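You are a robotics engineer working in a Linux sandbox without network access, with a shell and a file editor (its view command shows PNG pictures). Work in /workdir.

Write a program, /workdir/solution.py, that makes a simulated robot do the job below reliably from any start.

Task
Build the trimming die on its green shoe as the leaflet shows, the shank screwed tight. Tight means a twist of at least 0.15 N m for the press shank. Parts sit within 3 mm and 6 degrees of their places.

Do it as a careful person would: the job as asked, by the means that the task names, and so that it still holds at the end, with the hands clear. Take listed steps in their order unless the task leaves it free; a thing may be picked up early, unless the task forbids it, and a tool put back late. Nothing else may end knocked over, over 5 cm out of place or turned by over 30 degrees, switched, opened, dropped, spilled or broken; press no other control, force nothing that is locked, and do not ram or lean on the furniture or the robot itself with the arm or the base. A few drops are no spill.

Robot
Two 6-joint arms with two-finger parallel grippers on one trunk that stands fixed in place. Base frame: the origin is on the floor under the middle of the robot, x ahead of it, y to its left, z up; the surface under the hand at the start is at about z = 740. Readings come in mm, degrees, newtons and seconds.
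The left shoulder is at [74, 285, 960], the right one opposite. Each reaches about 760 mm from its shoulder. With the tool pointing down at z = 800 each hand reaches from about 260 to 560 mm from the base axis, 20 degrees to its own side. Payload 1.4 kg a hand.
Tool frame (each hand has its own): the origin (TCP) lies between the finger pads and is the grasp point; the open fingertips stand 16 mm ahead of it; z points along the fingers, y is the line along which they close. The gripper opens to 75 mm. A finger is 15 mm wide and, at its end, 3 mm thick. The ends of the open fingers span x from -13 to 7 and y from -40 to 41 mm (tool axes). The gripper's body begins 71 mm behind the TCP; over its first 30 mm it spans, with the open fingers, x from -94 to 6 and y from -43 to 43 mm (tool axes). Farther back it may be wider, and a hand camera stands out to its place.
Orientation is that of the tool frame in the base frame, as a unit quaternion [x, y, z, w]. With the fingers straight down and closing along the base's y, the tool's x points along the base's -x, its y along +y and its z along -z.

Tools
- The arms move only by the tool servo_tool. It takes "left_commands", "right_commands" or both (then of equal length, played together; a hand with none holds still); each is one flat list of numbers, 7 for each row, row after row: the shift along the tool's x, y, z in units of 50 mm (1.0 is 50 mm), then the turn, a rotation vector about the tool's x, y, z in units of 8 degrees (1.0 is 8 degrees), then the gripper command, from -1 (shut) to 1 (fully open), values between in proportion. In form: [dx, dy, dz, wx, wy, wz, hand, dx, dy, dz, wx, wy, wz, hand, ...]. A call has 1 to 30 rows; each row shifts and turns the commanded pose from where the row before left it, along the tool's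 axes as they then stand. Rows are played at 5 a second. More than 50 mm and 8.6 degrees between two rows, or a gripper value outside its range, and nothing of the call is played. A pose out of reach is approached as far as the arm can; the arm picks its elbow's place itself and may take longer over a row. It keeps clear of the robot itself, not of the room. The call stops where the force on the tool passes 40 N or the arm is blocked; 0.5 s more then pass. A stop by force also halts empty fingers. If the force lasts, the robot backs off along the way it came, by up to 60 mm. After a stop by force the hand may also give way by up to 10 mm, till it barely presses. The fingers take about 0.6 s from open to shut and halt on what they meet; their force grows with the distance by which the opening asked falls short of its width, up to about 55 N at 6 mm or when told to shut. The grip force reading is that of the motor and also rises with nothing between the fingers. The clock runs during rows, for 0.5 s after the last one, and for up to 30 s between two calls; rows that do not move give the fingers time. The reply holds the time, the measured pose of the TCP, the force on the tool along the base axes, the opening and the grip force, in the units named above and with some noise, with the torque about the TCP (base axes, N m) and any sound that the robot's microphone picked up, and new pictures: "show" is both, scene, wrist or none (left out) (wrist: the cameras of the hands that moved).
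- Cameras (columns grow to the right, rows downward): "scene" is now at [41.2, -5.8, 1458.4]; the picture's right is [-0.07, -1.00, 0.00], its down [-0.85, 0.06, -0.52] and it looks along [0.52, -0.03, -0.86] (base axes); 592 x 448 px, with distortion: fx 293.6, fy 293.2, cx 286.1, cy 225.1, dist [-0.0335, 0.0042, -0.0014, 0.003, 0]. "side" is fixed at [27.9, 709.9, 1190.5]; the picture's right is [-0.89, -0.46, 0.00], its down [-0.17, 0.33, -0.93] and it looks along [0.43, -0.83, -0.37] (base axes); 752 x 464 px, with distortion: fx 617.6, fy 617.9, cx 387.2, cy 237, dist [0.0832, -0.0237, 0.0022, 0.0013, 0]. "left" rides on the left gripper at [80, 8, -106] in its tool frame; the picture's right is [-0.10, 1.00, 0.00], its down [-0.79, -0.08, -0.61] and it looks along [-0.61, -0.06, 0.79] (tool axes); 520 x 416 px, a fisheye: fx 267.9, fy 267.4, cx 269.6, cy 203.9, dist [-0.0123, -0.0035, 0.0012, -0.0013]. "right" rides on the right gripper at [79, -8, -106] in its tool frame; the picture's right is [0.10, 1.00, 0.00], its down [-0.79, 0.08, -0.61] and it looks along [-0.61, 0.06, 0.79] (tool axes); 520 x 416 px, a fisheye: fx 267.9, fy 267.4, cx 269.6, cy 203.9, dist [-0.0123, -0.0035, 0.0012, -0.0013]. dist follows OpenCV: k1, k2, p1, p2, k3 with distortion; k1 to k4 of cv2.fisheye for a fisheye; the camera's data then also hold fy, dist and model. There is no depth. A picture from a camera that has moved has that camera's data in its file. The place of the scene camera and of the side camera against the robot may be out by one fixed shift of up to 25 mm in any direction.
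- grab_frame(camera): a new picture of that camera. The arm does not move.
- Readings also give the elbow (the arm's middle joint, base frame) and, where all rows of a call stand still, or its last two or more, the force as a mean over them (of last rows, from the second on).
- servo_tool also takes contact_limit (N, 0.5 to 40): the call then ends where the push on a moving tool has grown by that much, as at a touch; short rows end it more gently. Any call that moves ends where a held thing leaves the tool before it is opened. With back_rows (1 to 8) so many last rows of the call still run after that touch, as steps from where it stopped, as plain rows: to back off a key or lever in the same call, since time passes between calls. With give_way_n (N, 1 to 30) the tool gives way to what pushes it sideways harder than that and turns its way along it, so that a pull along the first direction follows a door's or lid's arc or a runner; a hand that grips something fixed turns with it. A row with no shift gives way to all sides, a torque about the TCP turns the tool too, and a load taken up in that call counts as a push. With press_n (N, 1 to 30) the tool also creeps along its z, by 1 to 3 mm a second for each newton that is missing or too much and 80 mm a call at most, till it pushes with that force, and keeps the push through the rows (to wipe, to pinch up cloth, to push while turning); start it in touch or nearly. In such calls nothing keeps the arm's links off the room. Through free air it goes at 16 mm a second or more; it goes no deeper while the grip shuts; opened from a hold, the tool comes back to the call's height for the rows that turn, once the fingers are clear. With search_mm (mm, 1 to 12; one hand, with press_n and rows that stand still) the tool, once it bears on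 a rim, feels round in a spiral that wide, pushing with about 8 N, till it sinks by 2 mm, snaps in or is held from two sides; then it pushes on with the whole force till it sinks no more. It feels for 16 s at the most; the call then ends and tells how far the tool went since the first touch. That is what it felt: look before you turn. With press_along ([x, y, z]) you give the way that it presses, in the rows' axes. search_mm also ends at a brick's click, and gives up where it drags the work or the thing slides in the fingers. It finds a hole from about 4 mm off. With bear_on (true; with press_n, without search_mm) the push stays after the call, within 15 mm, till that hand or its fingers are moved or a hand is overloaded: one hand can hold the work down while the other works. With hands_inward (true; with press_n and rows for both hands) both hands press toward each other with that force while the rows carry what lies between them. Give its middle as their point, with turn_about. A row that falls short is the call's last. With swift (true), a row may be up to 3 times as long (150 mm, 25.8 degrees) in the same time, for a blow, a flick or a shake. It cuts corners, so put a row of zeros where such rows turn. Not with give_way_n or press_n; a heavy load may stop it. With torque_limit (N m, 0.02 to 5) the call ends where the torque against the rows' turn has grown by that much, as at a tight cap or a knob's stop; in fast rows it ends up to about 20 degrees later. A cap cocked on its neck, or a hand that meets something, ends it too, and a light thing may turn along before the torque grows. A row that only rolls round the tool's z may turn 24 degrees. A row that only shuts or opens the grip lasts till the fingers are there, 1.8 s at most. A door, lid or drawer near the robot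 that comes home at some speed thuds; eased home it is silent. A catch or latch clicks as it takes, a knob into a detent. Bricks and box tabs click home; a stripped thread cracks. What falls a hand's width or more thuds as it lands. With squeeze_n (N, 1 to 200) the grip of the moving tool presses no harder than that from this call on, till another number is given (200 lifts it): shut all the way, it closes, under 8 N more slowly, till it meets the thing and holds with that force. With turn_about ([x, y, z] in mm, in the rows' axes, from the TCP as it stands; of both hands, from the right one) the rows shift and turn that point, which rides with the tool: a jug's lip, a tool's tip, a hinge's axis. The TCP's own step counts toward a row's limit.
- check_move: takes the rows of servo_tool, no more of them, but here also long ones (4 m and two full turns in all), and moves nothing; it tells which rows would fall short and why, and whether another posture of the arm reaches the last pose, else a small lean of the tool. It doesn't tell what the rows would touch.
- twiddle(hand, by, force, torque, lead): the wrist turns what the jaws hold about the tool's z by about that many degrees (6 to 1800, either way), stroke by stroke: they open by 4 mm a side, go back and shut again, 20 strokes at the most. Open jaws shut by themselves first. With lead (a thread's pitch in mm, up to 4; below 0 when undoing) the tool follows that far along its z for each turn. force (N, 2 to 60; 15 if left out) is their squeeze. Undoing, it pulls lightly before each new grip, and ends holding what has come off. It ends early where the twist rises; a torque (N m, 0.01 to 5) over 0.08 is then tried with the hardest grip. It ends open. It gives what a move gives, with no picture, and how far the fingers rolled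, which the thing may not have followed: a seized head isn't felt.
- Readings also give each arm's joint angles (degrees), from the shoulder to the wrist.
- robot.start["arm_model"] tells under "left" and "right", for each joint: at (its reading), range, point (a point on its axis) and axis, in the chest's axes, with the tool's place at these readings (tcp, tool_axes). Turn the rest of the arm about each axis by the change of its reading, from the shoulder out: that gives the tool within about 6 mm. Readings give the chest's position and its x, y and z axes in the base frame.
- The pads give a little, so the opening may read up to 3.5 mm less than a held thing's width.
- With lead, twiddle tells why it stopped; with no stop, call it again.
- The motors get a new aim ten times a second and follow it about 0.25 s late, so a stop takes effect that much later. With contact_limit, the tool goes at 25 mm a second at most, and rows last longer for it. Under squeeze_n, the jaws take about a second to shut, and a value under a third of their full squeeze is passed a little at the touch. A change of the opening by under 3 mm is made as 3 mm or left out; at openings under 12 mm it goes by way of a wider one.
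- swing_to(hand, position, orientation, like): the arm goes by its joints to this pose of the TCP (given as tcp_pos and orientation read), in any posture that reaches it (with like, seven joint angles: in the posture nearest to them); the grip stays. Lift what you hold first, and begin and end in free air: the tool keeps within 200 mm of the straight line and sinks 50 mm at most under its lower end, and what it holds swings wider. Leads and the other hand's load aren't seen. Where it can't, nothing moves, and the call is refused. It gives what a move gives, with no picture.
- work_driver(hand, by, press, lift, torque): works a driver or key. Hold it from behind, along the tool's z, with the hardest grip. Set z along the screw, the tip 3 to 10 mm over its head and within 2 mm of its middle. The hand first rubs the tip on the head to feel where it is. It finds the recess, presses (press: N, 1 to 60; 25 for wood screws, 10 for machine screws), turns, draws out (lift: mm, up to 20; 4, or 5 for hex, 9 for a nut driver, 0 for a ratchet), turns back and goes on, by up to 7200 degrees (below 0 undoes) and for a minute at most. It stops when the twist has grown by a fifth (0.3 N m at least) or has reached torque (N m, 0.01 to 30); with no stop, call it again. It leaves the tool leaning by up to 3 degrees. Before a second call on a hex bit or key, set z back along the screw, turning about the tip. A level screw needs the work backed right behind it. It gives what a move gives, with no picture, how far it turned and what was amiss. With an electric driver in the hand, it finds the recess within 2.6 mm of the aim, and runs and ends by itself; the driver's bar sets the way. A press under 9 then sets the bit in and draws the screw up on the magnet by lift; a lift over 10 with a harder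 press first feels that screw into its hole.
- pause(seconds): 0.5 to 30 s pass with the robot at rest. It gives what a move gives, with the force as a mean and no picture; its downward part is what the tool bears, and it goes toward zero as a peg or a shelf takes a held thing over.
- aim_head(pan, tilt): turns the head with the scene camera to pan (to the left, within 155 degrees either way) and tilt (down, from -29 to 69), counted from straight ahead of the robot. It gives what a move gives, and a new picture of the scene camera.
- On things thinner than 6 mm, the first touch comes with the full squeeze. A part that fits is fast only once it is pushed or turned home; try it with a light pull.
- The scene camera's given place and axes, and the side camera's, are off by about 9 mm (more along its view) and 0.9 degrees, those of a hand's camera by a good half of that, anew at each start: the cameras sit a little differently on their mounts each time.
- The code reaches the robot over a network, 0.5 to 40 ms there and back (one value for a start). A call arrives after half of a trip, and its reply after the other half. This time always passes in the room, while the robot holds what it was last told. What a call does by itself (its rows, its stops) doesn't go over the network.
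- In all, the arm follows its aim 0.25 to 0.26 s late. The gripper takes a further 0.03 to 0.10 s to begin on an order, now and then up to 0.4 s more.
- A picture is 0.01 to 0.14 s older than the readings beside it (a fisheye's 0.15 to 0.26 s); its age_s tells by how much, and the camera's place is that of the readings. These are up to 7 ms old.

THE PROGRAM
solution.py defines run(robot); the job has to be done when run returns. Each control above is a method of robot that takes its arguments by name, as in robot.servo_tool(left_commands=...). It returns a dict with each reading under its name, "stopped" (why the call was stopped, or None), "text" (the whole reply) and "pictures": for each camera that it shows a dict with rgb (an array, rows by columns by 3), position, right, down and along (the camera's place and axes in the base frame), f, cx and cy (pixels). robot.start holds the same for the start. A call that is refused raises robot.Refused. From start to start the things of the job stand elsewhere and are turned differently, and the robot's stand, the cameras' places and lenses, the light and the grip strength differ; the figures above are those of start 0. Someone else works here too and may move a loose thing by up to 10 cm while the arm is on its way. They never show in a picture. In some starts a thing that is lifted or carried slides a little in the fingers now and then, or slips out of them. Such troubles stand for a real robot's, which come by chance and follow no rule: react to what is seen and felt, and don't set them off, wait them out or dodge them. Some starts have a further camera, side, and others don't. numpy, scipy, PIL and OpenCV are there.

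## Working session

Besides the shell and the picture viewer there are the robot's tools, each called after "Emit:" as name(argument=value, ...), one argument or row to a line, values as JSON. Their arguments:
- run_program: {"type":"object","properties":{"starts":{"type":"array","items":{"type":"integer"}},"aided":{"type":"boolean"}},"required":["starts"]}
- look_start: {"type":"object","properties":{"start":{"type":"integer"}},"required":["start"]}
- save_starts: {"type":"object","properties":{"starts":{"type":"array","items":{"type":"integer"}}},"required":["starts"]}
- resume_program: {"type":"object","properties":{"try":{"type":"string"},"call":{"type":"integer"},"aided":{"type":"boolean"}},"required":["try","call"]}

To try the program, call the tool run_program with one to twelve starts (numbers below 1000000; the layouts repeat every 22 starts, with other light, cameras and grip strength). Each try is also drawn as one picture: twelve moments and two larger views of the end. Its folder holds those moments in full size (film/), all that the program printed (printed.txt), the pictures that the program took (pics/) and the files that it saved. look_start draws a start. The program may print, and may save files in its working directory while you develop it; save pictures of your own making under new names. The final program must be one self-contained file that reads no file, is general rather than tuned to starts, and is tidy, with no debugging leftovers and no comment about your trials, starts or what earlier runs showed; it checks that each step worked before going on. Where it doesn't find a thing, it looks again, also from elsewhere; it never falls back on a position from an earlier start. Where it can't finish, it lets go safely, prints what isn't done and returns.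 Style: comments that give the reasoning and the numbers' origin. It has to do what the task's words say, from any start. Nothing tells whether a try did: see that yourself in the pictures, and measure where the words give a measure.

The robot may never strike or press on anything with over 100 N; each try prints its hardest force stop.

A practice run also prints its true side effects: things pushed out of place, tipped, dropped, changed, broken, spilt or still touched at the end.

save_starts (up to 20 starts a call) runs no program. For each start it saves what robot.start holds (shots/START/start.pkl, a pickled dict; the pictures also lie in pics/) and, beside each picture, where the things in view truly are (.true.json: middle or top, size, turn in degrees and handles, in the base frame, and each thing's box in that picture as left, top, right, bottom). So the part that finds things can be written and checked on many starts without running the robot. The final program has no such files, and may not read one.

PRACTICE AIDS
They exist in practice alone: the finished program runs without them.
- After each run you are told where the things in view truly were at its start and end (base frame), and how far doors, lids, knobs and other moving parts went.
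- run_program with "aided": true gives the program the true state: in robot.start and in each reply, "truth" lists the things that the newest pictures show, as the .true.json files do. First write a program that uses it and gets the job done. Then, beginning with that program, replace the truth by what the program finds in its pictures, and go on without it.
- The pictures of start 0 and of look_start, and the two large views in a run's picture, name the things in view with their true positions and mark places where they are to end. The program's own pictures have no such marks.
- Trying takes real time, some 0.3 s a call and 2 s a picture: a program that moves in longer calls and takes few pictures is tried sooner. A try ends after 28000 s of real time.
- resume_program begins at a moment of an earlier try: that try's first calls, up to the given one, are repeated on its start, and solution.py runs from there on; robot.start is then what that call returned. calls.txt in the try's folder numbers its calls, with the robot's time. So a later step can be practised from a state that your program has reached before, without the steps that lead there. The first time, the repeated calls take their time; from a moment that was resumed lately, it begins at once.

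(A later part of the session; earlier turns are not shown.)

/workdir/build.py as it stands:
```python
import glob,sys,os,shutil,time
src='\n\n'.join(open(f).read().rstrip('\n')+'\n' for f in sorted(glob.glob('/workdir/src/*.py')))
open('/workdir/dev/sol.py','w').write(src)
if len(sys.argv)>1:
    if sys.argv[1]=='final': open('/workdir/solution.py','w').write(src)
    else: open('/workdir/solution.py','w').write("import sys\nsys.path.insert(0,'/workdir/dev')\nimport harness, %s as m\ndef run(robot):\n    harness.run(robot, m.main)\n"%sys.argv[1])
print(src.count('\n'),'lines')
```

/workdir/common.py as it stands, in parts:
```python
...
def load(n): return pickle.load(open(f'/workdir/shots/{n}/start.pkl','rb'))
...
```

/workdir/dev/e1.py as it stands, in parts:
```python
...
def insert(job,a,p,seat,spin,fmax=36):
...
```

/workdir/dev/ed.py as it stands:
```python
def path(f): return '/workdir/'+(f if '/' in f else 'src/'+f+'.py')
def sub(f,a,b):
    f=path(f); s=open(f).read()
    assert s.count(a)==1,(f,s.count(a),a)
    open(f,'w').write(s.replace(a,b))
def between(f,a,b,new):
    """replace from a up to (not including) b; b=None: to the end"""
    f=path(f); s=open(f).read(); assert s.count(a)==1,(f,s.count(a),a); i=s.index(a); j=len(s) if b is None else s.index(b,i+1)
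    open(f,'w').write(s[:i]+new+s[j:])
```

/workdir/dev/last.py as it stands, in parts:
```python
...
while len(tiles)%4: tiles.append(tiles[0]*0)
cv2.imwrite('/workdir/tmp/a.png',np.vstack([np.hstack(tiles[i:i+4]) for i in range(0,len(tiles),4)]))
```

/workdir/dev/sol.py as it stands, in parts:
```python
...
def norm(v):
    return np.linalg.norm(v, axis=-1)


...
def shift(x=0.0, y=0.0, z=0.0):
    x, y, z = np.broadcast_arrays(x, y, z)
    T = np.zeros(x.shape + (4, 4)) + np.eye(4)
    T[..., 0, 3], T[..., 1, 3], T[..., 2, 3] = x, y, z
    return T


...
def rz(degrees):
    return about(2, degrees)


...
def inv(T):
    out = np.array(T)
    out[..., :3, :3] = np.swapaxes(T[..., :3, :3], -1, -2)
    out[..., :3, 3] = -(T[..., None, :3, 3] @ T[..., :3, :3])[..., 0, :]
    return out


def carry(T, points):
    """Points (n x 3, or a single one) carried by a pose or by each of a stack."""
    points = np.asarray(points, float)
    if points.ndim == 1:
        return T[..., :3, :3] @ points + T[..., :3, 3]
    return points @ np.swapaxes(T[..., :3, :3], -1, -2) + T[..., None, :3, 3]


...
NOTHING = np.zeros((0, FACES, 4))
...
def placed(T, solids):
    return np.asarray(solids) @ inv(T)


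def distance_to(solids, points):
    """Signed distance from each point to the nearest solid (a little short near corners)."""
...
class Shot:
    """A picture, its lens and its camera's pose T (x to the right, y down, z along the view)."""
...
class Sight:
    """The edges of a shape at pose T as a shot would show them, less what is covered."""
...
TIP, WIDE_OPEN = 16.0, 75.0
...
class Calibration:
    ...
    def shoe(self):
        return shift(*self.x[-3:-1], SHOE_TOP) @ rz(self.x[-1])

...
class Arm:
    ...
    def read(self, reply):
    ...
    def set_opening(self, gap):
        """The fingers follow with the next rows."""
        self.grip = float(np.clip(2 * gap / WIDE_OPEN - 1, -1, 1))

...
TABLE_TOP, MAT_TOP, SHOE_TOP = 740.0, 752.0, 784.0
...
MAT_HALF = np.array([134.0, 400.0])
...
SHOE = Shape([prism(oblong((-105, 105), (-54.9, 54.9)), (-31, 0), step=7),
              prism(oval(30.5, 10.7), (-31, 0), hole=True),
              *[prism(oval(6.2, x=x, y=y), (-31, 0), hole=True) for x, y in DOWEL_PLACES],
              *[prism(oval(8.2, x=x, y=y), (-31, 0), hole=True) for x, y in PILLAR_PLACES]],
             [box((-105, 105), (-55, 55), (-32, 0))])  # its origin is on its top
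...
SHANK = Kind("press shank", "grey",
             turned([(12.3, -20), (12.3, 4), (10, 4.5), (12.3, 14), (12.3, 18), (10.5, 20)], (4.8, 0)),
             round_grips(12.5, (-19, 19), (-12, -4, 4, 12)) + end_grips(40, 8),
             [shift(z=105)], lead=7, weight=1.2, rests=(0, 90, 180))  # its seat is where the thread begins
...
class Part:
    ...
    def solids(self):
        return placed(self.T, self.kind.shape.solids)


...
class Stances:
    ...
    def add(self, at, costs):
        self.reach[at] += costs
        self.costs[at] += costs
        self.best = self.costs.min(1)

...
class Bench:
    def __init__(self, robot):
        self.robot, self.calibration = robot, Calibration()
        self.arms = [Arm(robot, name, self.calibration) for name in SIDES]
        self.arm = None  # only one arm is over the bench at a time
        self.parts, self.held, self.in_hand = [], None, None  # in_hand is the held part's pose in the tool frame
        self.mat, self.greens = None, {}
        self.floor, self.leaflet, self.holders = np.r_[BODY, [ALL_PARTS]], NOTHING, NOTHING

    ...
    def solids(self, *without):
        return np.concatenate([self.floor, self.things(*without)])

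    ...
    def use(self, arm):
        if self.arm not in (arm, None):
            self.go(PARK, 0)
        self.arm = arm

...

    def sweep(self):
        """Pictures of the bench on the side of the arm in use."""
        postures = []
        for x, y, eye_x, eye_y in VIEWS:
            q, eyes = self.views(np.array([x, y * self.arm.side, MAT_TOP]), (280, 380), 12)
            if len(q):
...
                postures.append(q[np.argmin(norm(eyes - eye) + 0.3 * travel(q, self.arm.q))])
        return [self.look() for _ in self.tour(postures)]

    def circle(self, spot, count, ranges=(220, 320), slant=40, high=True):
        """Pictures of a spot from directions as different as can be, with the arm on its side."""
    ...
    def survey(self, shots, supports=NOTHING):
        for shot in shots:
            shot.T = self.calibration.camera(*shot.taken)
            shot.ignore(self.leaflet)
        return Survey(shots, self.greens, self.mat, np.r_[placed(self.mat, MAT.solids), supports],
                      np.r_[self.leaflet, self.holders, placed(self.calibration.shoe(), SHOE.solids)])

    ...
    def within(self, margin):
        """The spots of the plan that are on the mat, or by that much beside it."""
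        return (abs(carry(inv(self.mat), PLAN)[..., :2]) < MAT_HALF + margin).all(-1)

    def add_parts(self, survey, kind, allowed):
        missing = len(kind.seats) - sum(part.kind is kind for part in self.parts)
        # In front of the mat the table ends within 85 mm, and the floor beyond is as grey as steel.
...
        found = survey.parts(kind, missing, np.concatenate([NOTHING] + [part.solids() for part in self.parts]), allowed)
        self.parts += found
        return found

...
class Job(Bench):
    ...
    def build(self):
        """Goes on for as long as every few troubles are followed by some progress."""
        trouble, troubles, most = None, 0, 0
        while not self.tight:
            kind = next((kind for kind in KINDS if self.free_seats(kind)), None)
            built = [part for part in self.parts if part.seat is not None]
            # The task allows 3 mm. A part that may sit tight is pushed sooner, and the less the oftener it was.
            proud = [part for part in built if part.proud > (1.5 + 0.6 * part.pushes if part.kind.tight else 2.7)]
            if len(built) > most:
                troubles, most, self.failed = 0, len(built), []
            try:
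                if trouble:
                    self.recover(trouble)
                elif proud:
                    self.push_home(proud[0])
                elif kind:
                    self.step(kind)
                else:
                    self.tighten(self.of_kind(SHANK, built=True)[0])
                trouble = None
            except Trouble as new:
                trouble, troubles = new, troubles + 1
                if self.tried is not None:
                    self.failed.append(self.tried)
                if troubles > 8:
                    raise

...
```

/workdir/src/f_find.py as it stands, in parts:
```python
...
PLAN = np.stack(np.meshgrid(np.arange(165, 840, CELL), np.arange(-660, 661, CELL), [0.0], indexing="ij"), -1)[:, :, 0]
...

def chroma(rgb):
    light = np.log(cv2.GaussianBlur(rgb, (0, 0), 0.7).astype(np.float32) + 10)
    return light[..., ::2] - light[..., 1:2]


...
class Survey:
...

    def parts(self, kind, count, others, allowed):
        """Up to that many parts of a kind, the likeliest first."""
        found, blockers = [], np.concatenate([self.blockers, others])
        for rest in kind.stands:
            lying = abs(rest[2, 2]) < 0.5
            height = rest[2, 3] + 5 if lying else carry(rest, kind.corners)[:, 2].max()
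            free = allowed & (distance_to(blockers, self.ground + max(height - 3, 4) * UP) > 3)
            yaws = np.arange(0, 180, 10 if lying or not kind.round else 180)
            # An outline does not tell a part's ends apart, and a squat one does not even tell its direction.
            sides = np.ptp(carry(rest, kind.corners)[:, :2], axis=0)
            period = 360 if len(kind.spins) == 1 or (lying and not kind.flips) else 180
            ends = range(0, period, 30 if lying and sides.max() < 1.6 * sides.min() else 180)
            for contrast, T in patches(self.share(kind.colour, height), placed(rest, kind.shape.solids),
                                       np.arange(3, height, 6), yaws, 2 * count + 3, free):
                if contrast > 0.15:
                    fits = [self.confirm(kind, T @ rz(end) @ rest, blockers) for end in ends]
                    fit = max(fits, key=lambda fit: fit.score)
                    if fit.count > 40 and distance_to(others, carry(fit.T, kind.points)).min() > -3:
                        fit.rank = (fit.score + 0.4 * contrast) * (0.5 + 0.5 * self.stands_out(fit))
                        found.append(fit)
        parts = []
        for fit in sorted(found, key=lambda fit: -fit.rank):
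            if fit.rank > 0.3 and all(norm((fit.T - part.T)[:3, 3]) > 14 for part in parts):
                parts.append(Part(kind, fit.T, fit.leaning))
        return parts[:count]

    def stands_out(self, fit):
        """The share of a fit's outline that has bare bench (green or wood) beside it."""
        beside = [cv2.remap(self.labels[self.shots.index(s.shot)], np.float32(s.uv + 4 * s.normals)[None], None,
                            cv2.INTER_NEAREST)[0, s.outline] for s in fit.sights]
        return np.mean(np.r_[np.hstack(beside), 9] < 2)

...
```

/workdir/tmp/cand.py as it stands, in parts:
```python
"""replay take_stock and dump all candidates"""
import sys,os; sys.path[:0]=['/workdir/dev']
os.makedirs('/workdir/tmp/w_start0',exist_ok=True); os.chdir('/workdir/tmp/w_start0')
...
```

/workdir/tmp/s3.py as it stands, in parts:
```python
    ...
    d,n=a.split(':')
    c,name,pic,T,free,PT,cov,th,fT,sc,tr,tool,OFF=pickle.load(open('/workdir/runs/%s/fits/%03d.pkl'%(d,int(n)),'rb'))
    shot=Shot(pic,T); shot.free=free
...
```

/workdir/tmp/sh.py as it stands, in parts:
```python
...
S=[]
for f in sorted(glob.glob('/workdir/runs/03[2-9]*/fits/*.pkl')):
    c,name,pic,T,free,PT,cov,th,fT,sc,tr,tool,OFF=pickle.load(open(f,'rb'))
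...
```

```bash
cd /workdir && cat > tmp/cand3.py <<'EOF'
import pickle,glob,numpy as np
for f in sorted(glob.glob('/workdir/tmp/cand/*')):
    rows,parts=pickle.load(open(f,'rb')); k=lambda r:(r[3]+.4*r[5])*(.5+.5*r[6])
    rs=sorted([r for r in rows if 'shank' in r[1]],key=k)[::-1][:2]
    print(f[-9:],*['%s %.2f s%.2f c%.2f o%.2f k%.0f |'%(r[2].round().astype(int),k(r),r[3],r[5],r[6],r[7]) for r in rs])
EOF
python3 tmp/cand3.py; grep -h -E "PLAN shank|FOUND shank|fit pick shank" runs/039_start1015/log.txt runs/036_start15/log.txt | cut -c1-130
```

```text
6_start10 [ 333 -172  765] 0.58 s0.26 c0.85 o0.94 k-1 | [ 338 -175  772] 0.39 s0.18 c0.60 o0.83 k1 |
6_start15 [ 270 -413  752] 0.51 s0.23 c0.75 o0.91 k1 | [226 360 749] 0.30 s0.22 c0.46 o0.50 k3 |
6_start18 [ 281 -299  753] 0.59 s0.31 c0.77 o0.92 k-1 | [238  93 753] 0.26 s0.20 c0.39 o0.46 k-2 |
6_start19 [ 277 -235  753] 0.49 s0.25 c0.70 o0.85 k-0 | [ 585 -601  748] 0.25 s0.20 c0.37 o0.46 k6 |
36_start2 [ 706 -330  753] 0.56 s0.25 c0.79 o0.97 k0 | [ 697 -322  759] 0.29 s0.13 c0.47 o0.84 k1 |
6_start21 [432  27 766] 0.69 s0.36 c0.84 o0.98 k-1 | [ 332 -211  756] 0.42 s0.29 c0.36 o0.95 k4 |
start1002 [ 373 -297  767] 0.60 s0.32 c0.80 o0.89 k-3 | [ 375 -303  773] 0.26 s0.13 c0.46 o0.66 k-0 |
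start1003 [ 626 -218  754] 0.62 s0.35 c0.75 o0.91 k-1 | [ 617 -221  761] 0.32 s0.17 c0.41 o0.93 k0 |
start1004 [ 515 -336  753] 0.65 s0.37 c0.81 o0.90 k11 | [ 515 -327  760] 0.34 s0.19 c0.46 o0.85 k11 |
start1005 [ 263 -422  751] 0.43 s0.22 c0.66 o0.78 k1 | [ 559 -486  747] 0.34 s0.19 c0.43 o0.85 k7 |
start1006 [ 408 -258  765] 0.69 s0.40 c0.79 o0.91 k-1 | [ 677 -554  750] 0.23 s0.17 c0.45 o0.34 k3 |
start1007 [ 671 -354  752] 0.47 s0.26 c0.60 o0.91 k0 | [ 633 -489  752] 0.20 s0.13 c0.45 o0.30 k0 |
start1008 [ 279 -299  754] 0.53 s0.26 c0.77 o0.87 k7 | [ 594 -443  752] 0.24 s0.16 c0.51 o0.33 k-0 |
start1009 [ 276 -233  753] 0.45 s0.21 c0.68 o0.87 k-1 | [ 585 -601  758] 0.27 s0.17 c0.59 o0.34 k2 |
start1010 [ 436 -248  765] 0.71 s0.38 c0.86 o0.94 k-1 | [ 594 -291  753] 0.32 s0.19 c0.36 o0.91 k-0 |
start1011 [432  29 765] 0.62 s0.29 c0.86 o0.96 k-0 | [ 333 -209  756] 0.42 s0.29 c0.35 o0.95 k-1 |
start1012 [ 570 -517  753] 0.53 s0.30 c0.70 o0.84 k-1 | [ 552 -511  762] 0.27 s0.13 c0.41 o0.86 k-1 |
start1013 [ 429 -137  765] 0.66 s0.32 c0.88 o0.95 k-0 | [ 283 -568  755] 0.32 s0.26 c0.44 o0.44 k-2 |
start1014 [ 706 -327  753] 0.58 s0.27 c0.81 o0.97 k-0 | [ 689 -332  769] 0.29 s0.12 c0.48 o0.85 k-9 |
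start1015 [ 490 -133  765] 0.65 s0.33 c0.82 o0.96 k-1 | [ 633 -343  749] 0.24 s0.17 c0.53 o0.28 k3 |
FOUND shank [490 -133 765]t88
PLAN shank r cost 14 at [490 -133 765] tilt 88 grip [-8 0 5] pitch 9/84 seat lean 0.0 0.0
  fit pick shank pic 72 shoe 0.00/0x score 0.09/90 moved [1.9 -3.7 1.0 -0.5 0.7 -0.5]
FOUND shank [473 -60 765]t89
PLAN shank r cost 16 at [473 -60 765] tilt 89 grip [-11 0 1] pitch 24/66 seat lean 0.0 0.0
  fit pick shank pic 73 shoe 0.88/58 score 0.60/69 moved [0.1 -0.5 -1.8 0.5 -0.4 -0.7]
FOUND shank 0.48[270 -414 752]t89
PLAN shank r cost 28 at [270 -414 752] tilt 89 grip [0 8 0] pitch 1/90 to [365 -259 764] lean 0.0 0
  fit pick shank pic 58 shoe 0.00/0x score 0.21/95 moved [6.7 -0.8 -0.1 0 0.0 7.0]
FOUND shank 0.54[272 -414 754]t90
PLAN shank r cost 13 at [272 -414 754] tilt 90 grip [-7 0 0] pitch 30/60 seat lean 0.0 0.0
  fit pick shank pic 59 shoe 0.91/41x score 0.37/94 moved [0.5 1.3 0.2 0.4 0.0 1.4]
```

```bash
cd /workdir && cat > tmp/sh1.py <<'EOF'
import sys,glob,pickle; sys.path[:0]=['/workdir/dev']
from sol import *
import re
tiles=[]; data=[]
for d in sorted(glob.glob('/workdir/runs/03[2-9]*')):
    try: L=open(d+'/log.txt').read()
    except: continue
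    for n in re.findall(r'fit pick shank pic (\d+)',L):
        f=pickle.load(open(d+'/fits/%03d.pkl'%int(n),'rb'))
        if f[9]>.2: data.append((d[-9:],f))
pickle.dump(data,open('/workdir/tmp/shank.pkl','wb')); print(len(data))
for d,f in data[-24::2]:
    c,name,pic,T,free,T0,cov,bl,FT,score=f[:10]; s=Shot(pic,T); s.free=free
    sg=Sight(s,SHANK.shape,FT,bl); c=sg.uv.mean(0); Z=3.4; M=np.array([[Z,0,150-Z*c[0]],[0,Z,130-Z*c[1]]],float); im=cv2.warpAffine(s.rgb[:,:,::-1].copy(),M,(300,260),flags=cv2.INTER_CUBIC)
    for u in sg.uv: cv2.circle(im,tuple(np.round(M@np.r_[u,1]).astype(int)),1,(255,0,255),-1)
    cv2.putText(im,'%s %.2f'%(d,score),(3,12),0,.45,(0,0,255),1); tiles.append(im)
cv2.imwrite('/workdir/tmp/a.png',np.vstack([np.hstack(tiles[i:i+4]) for i in range(0,12,4)]))
EOF
python3 tmp/sh1.py
```

```text
48
```

View /workdir/tmp/a.png

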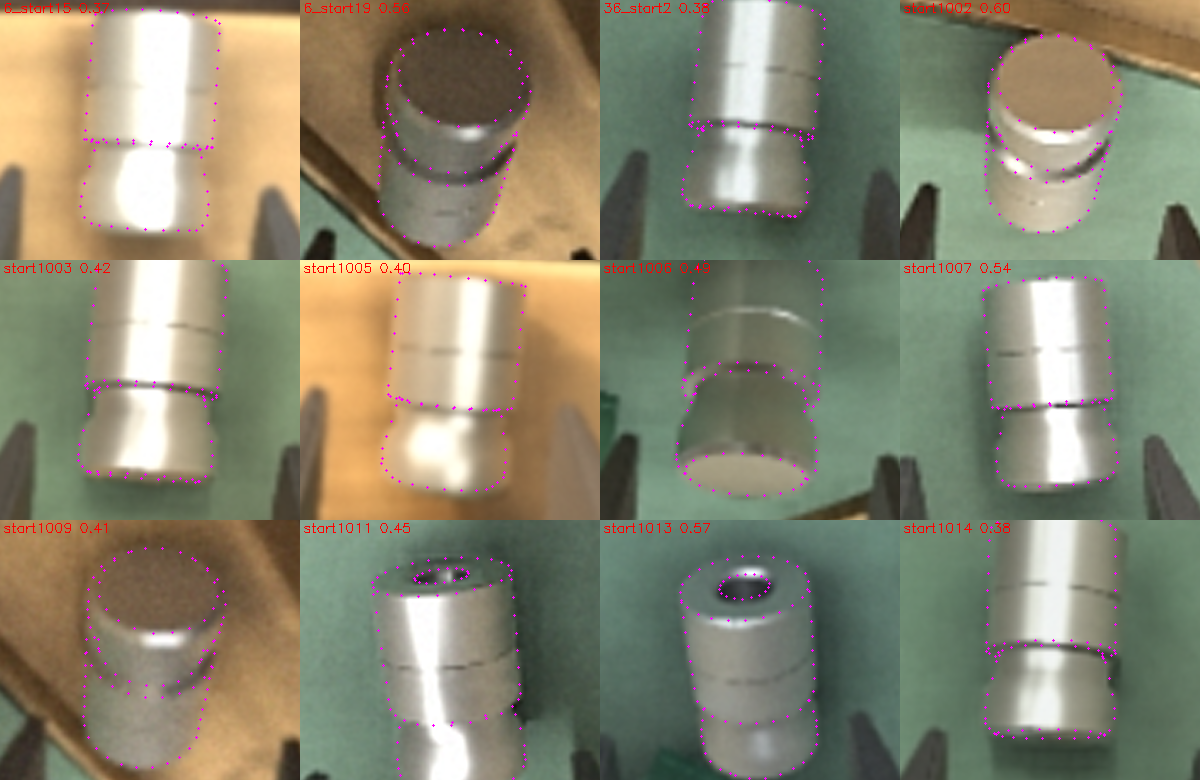

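```bash
cd /workdir && cat > tmp/e6.py <<'EOF'
import sys; sys.path.insert(0,'/workdir/dev')
from ed import *
sub('f_find','''    def parts(self, kind, count, others, allowed):
        """Up to that many parts of a kind, the likeliest first."""''','''    def parts(self, kind, count, others, allowed, least):
        """Up to that many parts of a kind whose rank is over the least, the likeliest first."""''')
sub('f_find','2 * count + 3, free)','2 * count + 8, free)')
between('f_find','                    if fit.count > 40 and distance_to','    def stands_out','''                    points = carry(fit.T, kind.points)
                    # It has to be in view, and neither inside another part nor under the table's top.
                    if fit.count > 40 and distance_to(others, points).min() > -3 and points[:, 2].min() > TABLE_TOP - 5:
                        fit.rank = (fit.score + 0.4 * contrast) * (0.5 + 0.5 * self.stands_out(fit))
                        fit.rank *= min(fit.count / 120, 1) ** 0.5  # a few edges may match by chance
                        found.append(fit)
        parts = []
        for fit in sorted(found, key=lambda fit: -fit.rank):
            if fit.rank > least and all(norm((fit.T - part.T)[:3, 3]) > 14 for part in parts):
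                sunk = 0 if fit.leaning else max((fit.guess - fit.T)[2, 3], 0)  # into what it lies on
                parts.append(Part(kind, shift(z=sunk) @ fit.T, fit.leaning))
        return parts[:count]

''')
sub('f_find','''

def chroma(rgb):''','''
# A part in plain view ranks over 0.5; a cloth's hem or the table's edge may reach 0.45, and so may dull steel.
CLEAR_FIND, FAINT_FIND = 0.5, 0.3


def chroma(rgb):'''[1:].join(['','']) if 0 else '''# A part in plain view ranks over 0.5; a cloth's hem or the table's edge may reach 0.45, and so may shiny steel.
CLEAR_FIND, FAINT_FIND = 0.5, 0.3


def chroma(rgb):''')
between('h_bench','    def add_parts(self',None,'''    def add_parts(self, survey, kind, allowed, least=FAINT_FIND):
        missing = len(kind.seats) - sum(part.kind is kind for part in self.parts)
        # In front of the mat the table ends within 85 mm, and the floor beyond is as grey as steel.
        allowed = allowed & (carry(inv(self.mat), PLAN)[..., 0] > -MAT_HALF[0] - 85)
        others = np.concatenate([NOTHING] + [part.solids() for part in self.parts])
        found = survey.parts(kind, missing, others, allowed, least)
        self.parts += found
        return found

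    def search(self, kind, spot=None, close_ups=()):
        """Looks for a lost part around a spot and, failing a clear find there, all over the bench."""
        under = np.concatenate([placed(self.calibration.shoe(), SHOE.solids), NOTHING if kind.propped else self.holders]
                               + [part.solids() for part in self.parts if part.seat is not None and not part.kind.round])
        shots = list(close_ups)
        if spot is not None:  # it may have been moved by 100 mm, or have rolled farther
            shots += self.circle(np.r_[spot[:2], MAT_TOP], 5)
            if self.add_parts(self.survey(shots, under), kind, norm(PLAN[..., :2] - spot[:2]) < 170, CLEAR_FIND):
                return True
        self.searches += 1
        for arm in self.arms:
            self.use(arm)
            arm.set_opening(WIDE_OPEN)
            shots += self.sweep(carry(rz(137 * self.searches), (min(25 * self.searches, 90), 0, 0)))
        return bool(self.add_parts(self.survey(shots, under), kind, self.within(300)))
''')
sub('h_bench','''    def sweep(self):
        """Pictures of the bench on the side of the arm in use."""''','''    def sweep(self, aside=(0, 0, 0)):
        """Pictures of the bench on the side of the arm in use, from that far aside of the usual places."""''')
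sub('h_bench','eye = (eye_x, eye_y * self.arm.side, 1050)','eye = np.add((eye_x, eye_y * self.arm.side, 1050), aside)')
sub('h_bench','self.mat, self.greens = None, {}','self.mat, self.greens, self.searches = None, {}, 0')
sub('i_job','if troubles > 8:','if troubles > 12:')
EOF
python3 tmp/e6.py && python3 build.py && sed -n 5,16p src/f_find.py; awk '/TROUBLE 336/{f=1} f{print; n++} n>125{exit}' runs/039_start1015/log.txt | grep -v "slid?" | cut -c1-150 | sed 's/ gap.*//' | awk 'NR>7 && NR<34 || NR>84 && NR<112'
```

```text
2347 lines

CELL = 3.0  # a quarter of the thinnest part; the plan is a grid of such cells over all that the hands reach
PLAN = np.stack(np.meshgrid(np.arange(165, 840, CELL), np.arange(-660, 661, CELL), [0.0], indexing="ij"), -1)[:, :, 0]
# (log red/green, log blue/green), less the mat's in the same camera, which cancels its colour cast.
COLOURS = {"green": (-0.03, 0), "wood": (0.36, -0.18), "grey": (0.21, 0.15), "blue": (-0.19, 0.63),
           "red": (0.95, 0), "yellow": (0.38, -0.75), "orange": (0.6, -0.27)}
# A part in plain view ranks over 0.5; a cloth's hem or the table's edge may reach 0.45, and so may shiny steel.
CLEAR_FIND, FAINT_FIND = 0.5, 0.3


def chroma(rgb):
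    light = np.log(cv2.GaussianBlur(rgb, (0, 0), 0.7).astype(np.float32) + 10)
  guide pic 25 score 0.14 proud -1.7
   345 l go at [-11.9 90.8 151.5] miss [-0.2 0.3 0.0 -0.2 -0.3 0.0] load 0 F [4 -3 1]
   347 l go at [24.6 26.8 163.1] miss [0.5 0.2 0.4 0.0 0.0 -0.1] load 0 F [-3 1 -1]
   349 l go at [66.7 71.7 167.2] miss [0.1 -1.4 0.6 -0.3 0.1 0] load 0 F [4 -2 2]
   351 l go at [99.1 75.1 159.2] miss [-0.5 2.1 0.6 0.3 0.1 0.0] load 0 F [4 -1 1]
   353 l go at [68.6 135.9 154.4] miss [-2.1 -0.7 0.3 0.1 0.1 0.0] load 0 F [3 -1 2]
FOUND block [428 211 761]t0e5
== checkpoint 354 block t=694
PLAN block l cost 12 at [428 211 761] tilt 0 grip [0 -6 10] pitch 0/0 seat lean 0.0 0.0
   355 l go at [79.8 93.3 31.5] miss [2.5 0.3 -0.9 0.1 -0.4 0.1] load 0 F [-2 0 -0]
  fit pick block pic 26 shoe 0.77/117 score 0.64/119 moved [0 -0.2 0.4 0.0 0.7 -0.1] TRUE[0.1 0.6 -0.8] tilt 0/1
   357 l reach at [77.7 91.8 10.5] miss [0.1 -1.2 0.7 -0.2 0.3 -0.1] load 0 F [-0 -1 2]
   358 l grasp at [77.9 92.5 -10.3] miss [0.6 -0.7 2.0 -0.4 -0.1 0.0] load 0 F [0 1 1]
  shut
   360 l pick at [77.2 101.9 20.5] miss [0.4 3.0 -2.3 0.5 -0.1 0.1] load 4 F [1 0 -6]
   361 l go at [0.2 -19.7 46.3] miss [0.2 -0.2 -0.7 -0.2 -0.3 0.2] load 4 F [-2 0 -4]
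  fit check_hold block pic 27 shoe 0.65/70 score 0.49/87 moved [0.7 0.2 0.3 0.0 0.3 -2.4] TRUE[0.5 -0.4 -1.3] tilt 1/0
  held check_hold block  TRUE[0.3 0.3 -0.9] tilt 1/0
   363 l seek at [0.4 -16.4 28.0] miss [0.4 3.1 -5.0 0.5 -0.3 -0.4] load 4 F [2 -1 -3]
   364 l seek at [0.5 -18.1 25.3] miss [0.5 1.4 1.3 0.5 0.0 -0.1] load 4 F [-6 2 -3]
   365 l seek at [0.7 -19.0 24.2] miss [0.7 0.5 1.2 0.0 0 0.1] load 1 F [1 -0 -2]
   366 l rub at [0.3 -19.7 23.6] miss [0.3 -0.2 0.6 0.3 -0.1 0.9] load 1 F [5 -2 -2]
   367 l seek at [-0.4 -22.7 34.7] miss [0.4 -1.4 1.7 0.1 -0.2 -0.3] load 4 F [-6 2 -4]
   368 l seek at [-0.9 -22.7 26.8] miss [-0.1 -1.4 2.8 0.0 -0.2 -0.2] load 4 F [6 -1 -4]
   369 l seek at [-1.4 -22.7 25.3] miss [-0.6 -1.4 2.3 -0.4 0.1 -0.1] load 1 F [6 -2 -1]
   370 l rub at [-1.0 -22.0 24.9] miss [-0.2 -0.7 1.9 -0.2 0.1 0.0] load 1 F [2 -1 -3]
   422 l go at [88.2 129.3 4.8] miss [0 -1.3 2.9 -0.5 0.8 -0.4] load 4 F [0 -0 -3]
  fit check_hold block pic 28 shoe 0.83/165 score 0.66/87 moved [-3.0 1.0 -1.7 -0.4 -1.6 -0.9] TRUE[0.1 0.6 -1.8] tilt 1/1
  held check_hold block  TRUE[-0.9 -2.5 -3.5] tilt 1/1
   424 l set_down at [87.5 128.9 -15.7] miss [-0.6 -1.7 1.5 -0.2 0.4 0.2] load 4 F [0 0 -3]
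   425 l set_down at [87.3 128.3 -19.4] miss [-0.8 -2.3 4.8 -0.3 0.4 0.2] load 4 F [0 0 -1]
   426 l set_down at [87.1 128.3 -19.4] miss [-1.0 -2.2 4.7 -0.3 0.3 0.2] load 2 F [-0 -1 6]
   427 l let_go at [87.7 134.2 -8.3] miss [-0.1 0.3 0.1 0 0 0.3] load 0 F [-2 1 1]
   428 l let_go at [87.7 132.5 38.3] miss [-0.3 -1.9 1.7 -0.5 0.0 0.3] load 0 F [-1 1 -1]
  fit set_down block pic 29 shoe 0.79/184 score 0.62/127 moved [-3.5 0.6 0.4 -0.1 -0.4 -0.8] TRUE[0.4 1.2 -0.2] tilt 0/0
   430 l go at [94.0 122.8 159.2] miss [-0.6 -0.3 -1.2 -0.2 -0.1 -0.1] load 0 F [-0 -0 -1]
   432 l go at [143.6 159.1 162.2] miss [0.3 -1.8 2.6 -0.3 0.2 0.2] load 0 F [2 -0 1]
   434 l go at [97.5 215.8 155.0] miss [-0.1 1.5 0.6 0.0 0.0 0.0] load 0 F [3 0 0]
   436 l go at [95.2 150.4 167.1] miss [0.5 -0.4 0.5 0.1 0 0.1] load 0 F [-1 1 -1]
   438 l go at [8.0 153.0 152.1] miss [-1.4 -0.3 -0.5 0.2 0.4 0.1] load 0 F [-2 3 -1]
FOUND block [398 217 762]t0e5
== checkpoint 439 block t=897
PLAN block l cost 15 at [346 535 760] tilt 27 grip [4 -6 13] pitch 37/30 seat lean 0.0 0.0
   440 l go at [374.3 202.7 22.0] miss [-0.9 -1.5 0.9 -0.2 0.1 0] load 0 F [2 -0 -1]
  fit pick block pic 30 shoe 0.00/0x score 0.66/126 moved [-1.4 4.4 -0.4 -3.4 -2.9 -6.0] TRUE[2.0 2.4 -1.7] tilt 31/30
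   442 l reach at [386.5 204.1 0.2] miss [0.6 0.3 -0.3 0 0 -0.1] load 0 F [1 -0 2]
   443 l grasp at [395.1 196.1 -16.2] miss [-1.7 1.9 -0.3 0.3 0.3 -0.1] load 0 F [-2 -4 5]
  shut
   445 l pick at [397.7 185.2 16.4] miss [-3.0 1.6 -3.9 0.4 0.4 -0.3] load 4 F [-0 -1 -8]
   447 l go at [1.4 -18.7 44.8] miss [1.4 0.8 -2.2 0.2 -0.4 -0.1] load 4 F [-5 1 -4]
  fit check_hold block pic 31 shoe 0.71/79 score 0.55/79 moved [-2.3 0 -1.0 -0.6 -0.5 -0.6] TRUE[0.3 0.9 -0.4] tilt 1/1
  held check_hold block  TRUE[0.3 -0.7 -1.0] tilt 1/1
   449 l seek at [1.8 -18.1 30.9] miss [1.8 1.4 -2.1 0.4 -0.5 0.1] load 4 F [-1 0 -3]
```

```bash
cd /workdir && ls && ls src dev && df -h . | tail -1 && ls runs | tail -30 && wc -l src/*.py && awk 'length>120 {print FILENAME": "FNR}' src/*.py
```

```text
__pycache__
build.py
common.py
dev
lib
par.sh
pics
runs
shots
solution.py
src
start0
tmp
dev:
__pycache__
ck.py
data.py
drift.py
e1.py
e10.py
e2.py
e3.py
e4.py
e5.py
e6.py
e7.py
e8.py
e9.py
ed.py
full.py
harness.py
held.py
last.py
mont.py
notes.py
ov.py
pecks.py
resume.txt
show.py
sol.py
sum.py
sum.sh
survey.py
tr.py
tw.py
until.txt

src:
a_geom.py
b_vision.py
c_arm.py
d_space.py
e_parts.py
f_find.py
g_plan.py
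h_bench.py
i_job.py
/dev/vda        252G  6.3G   75G   8% /
034_start3
034_start5
035_start1
035_start15
035_start16
035_start17
035_start19
035_start2
036_start10
036_start15
036_start18
036_start19
036_start2
036_start21
037_start1000
037_start1001
038_start1002
038_start1003
038_start1004
038_start1005
038_start1006
038_start1007
039_start1008
039_start1009
039_start1010
039_start1011
039_start1012
039_start1013
039_start1014
039_start1015
   271 src/a_geom.py
   301 src/b_vision.py
   342 src/c_arm.py
   101 src/d_space.py
   177 src/e_parts.py
   169 src/f_find.py
   189 src/g_plan.py
   249 src/h_bench.py
   532 src/i_job.py
  2331 total
src/h_bench.py: 238
```

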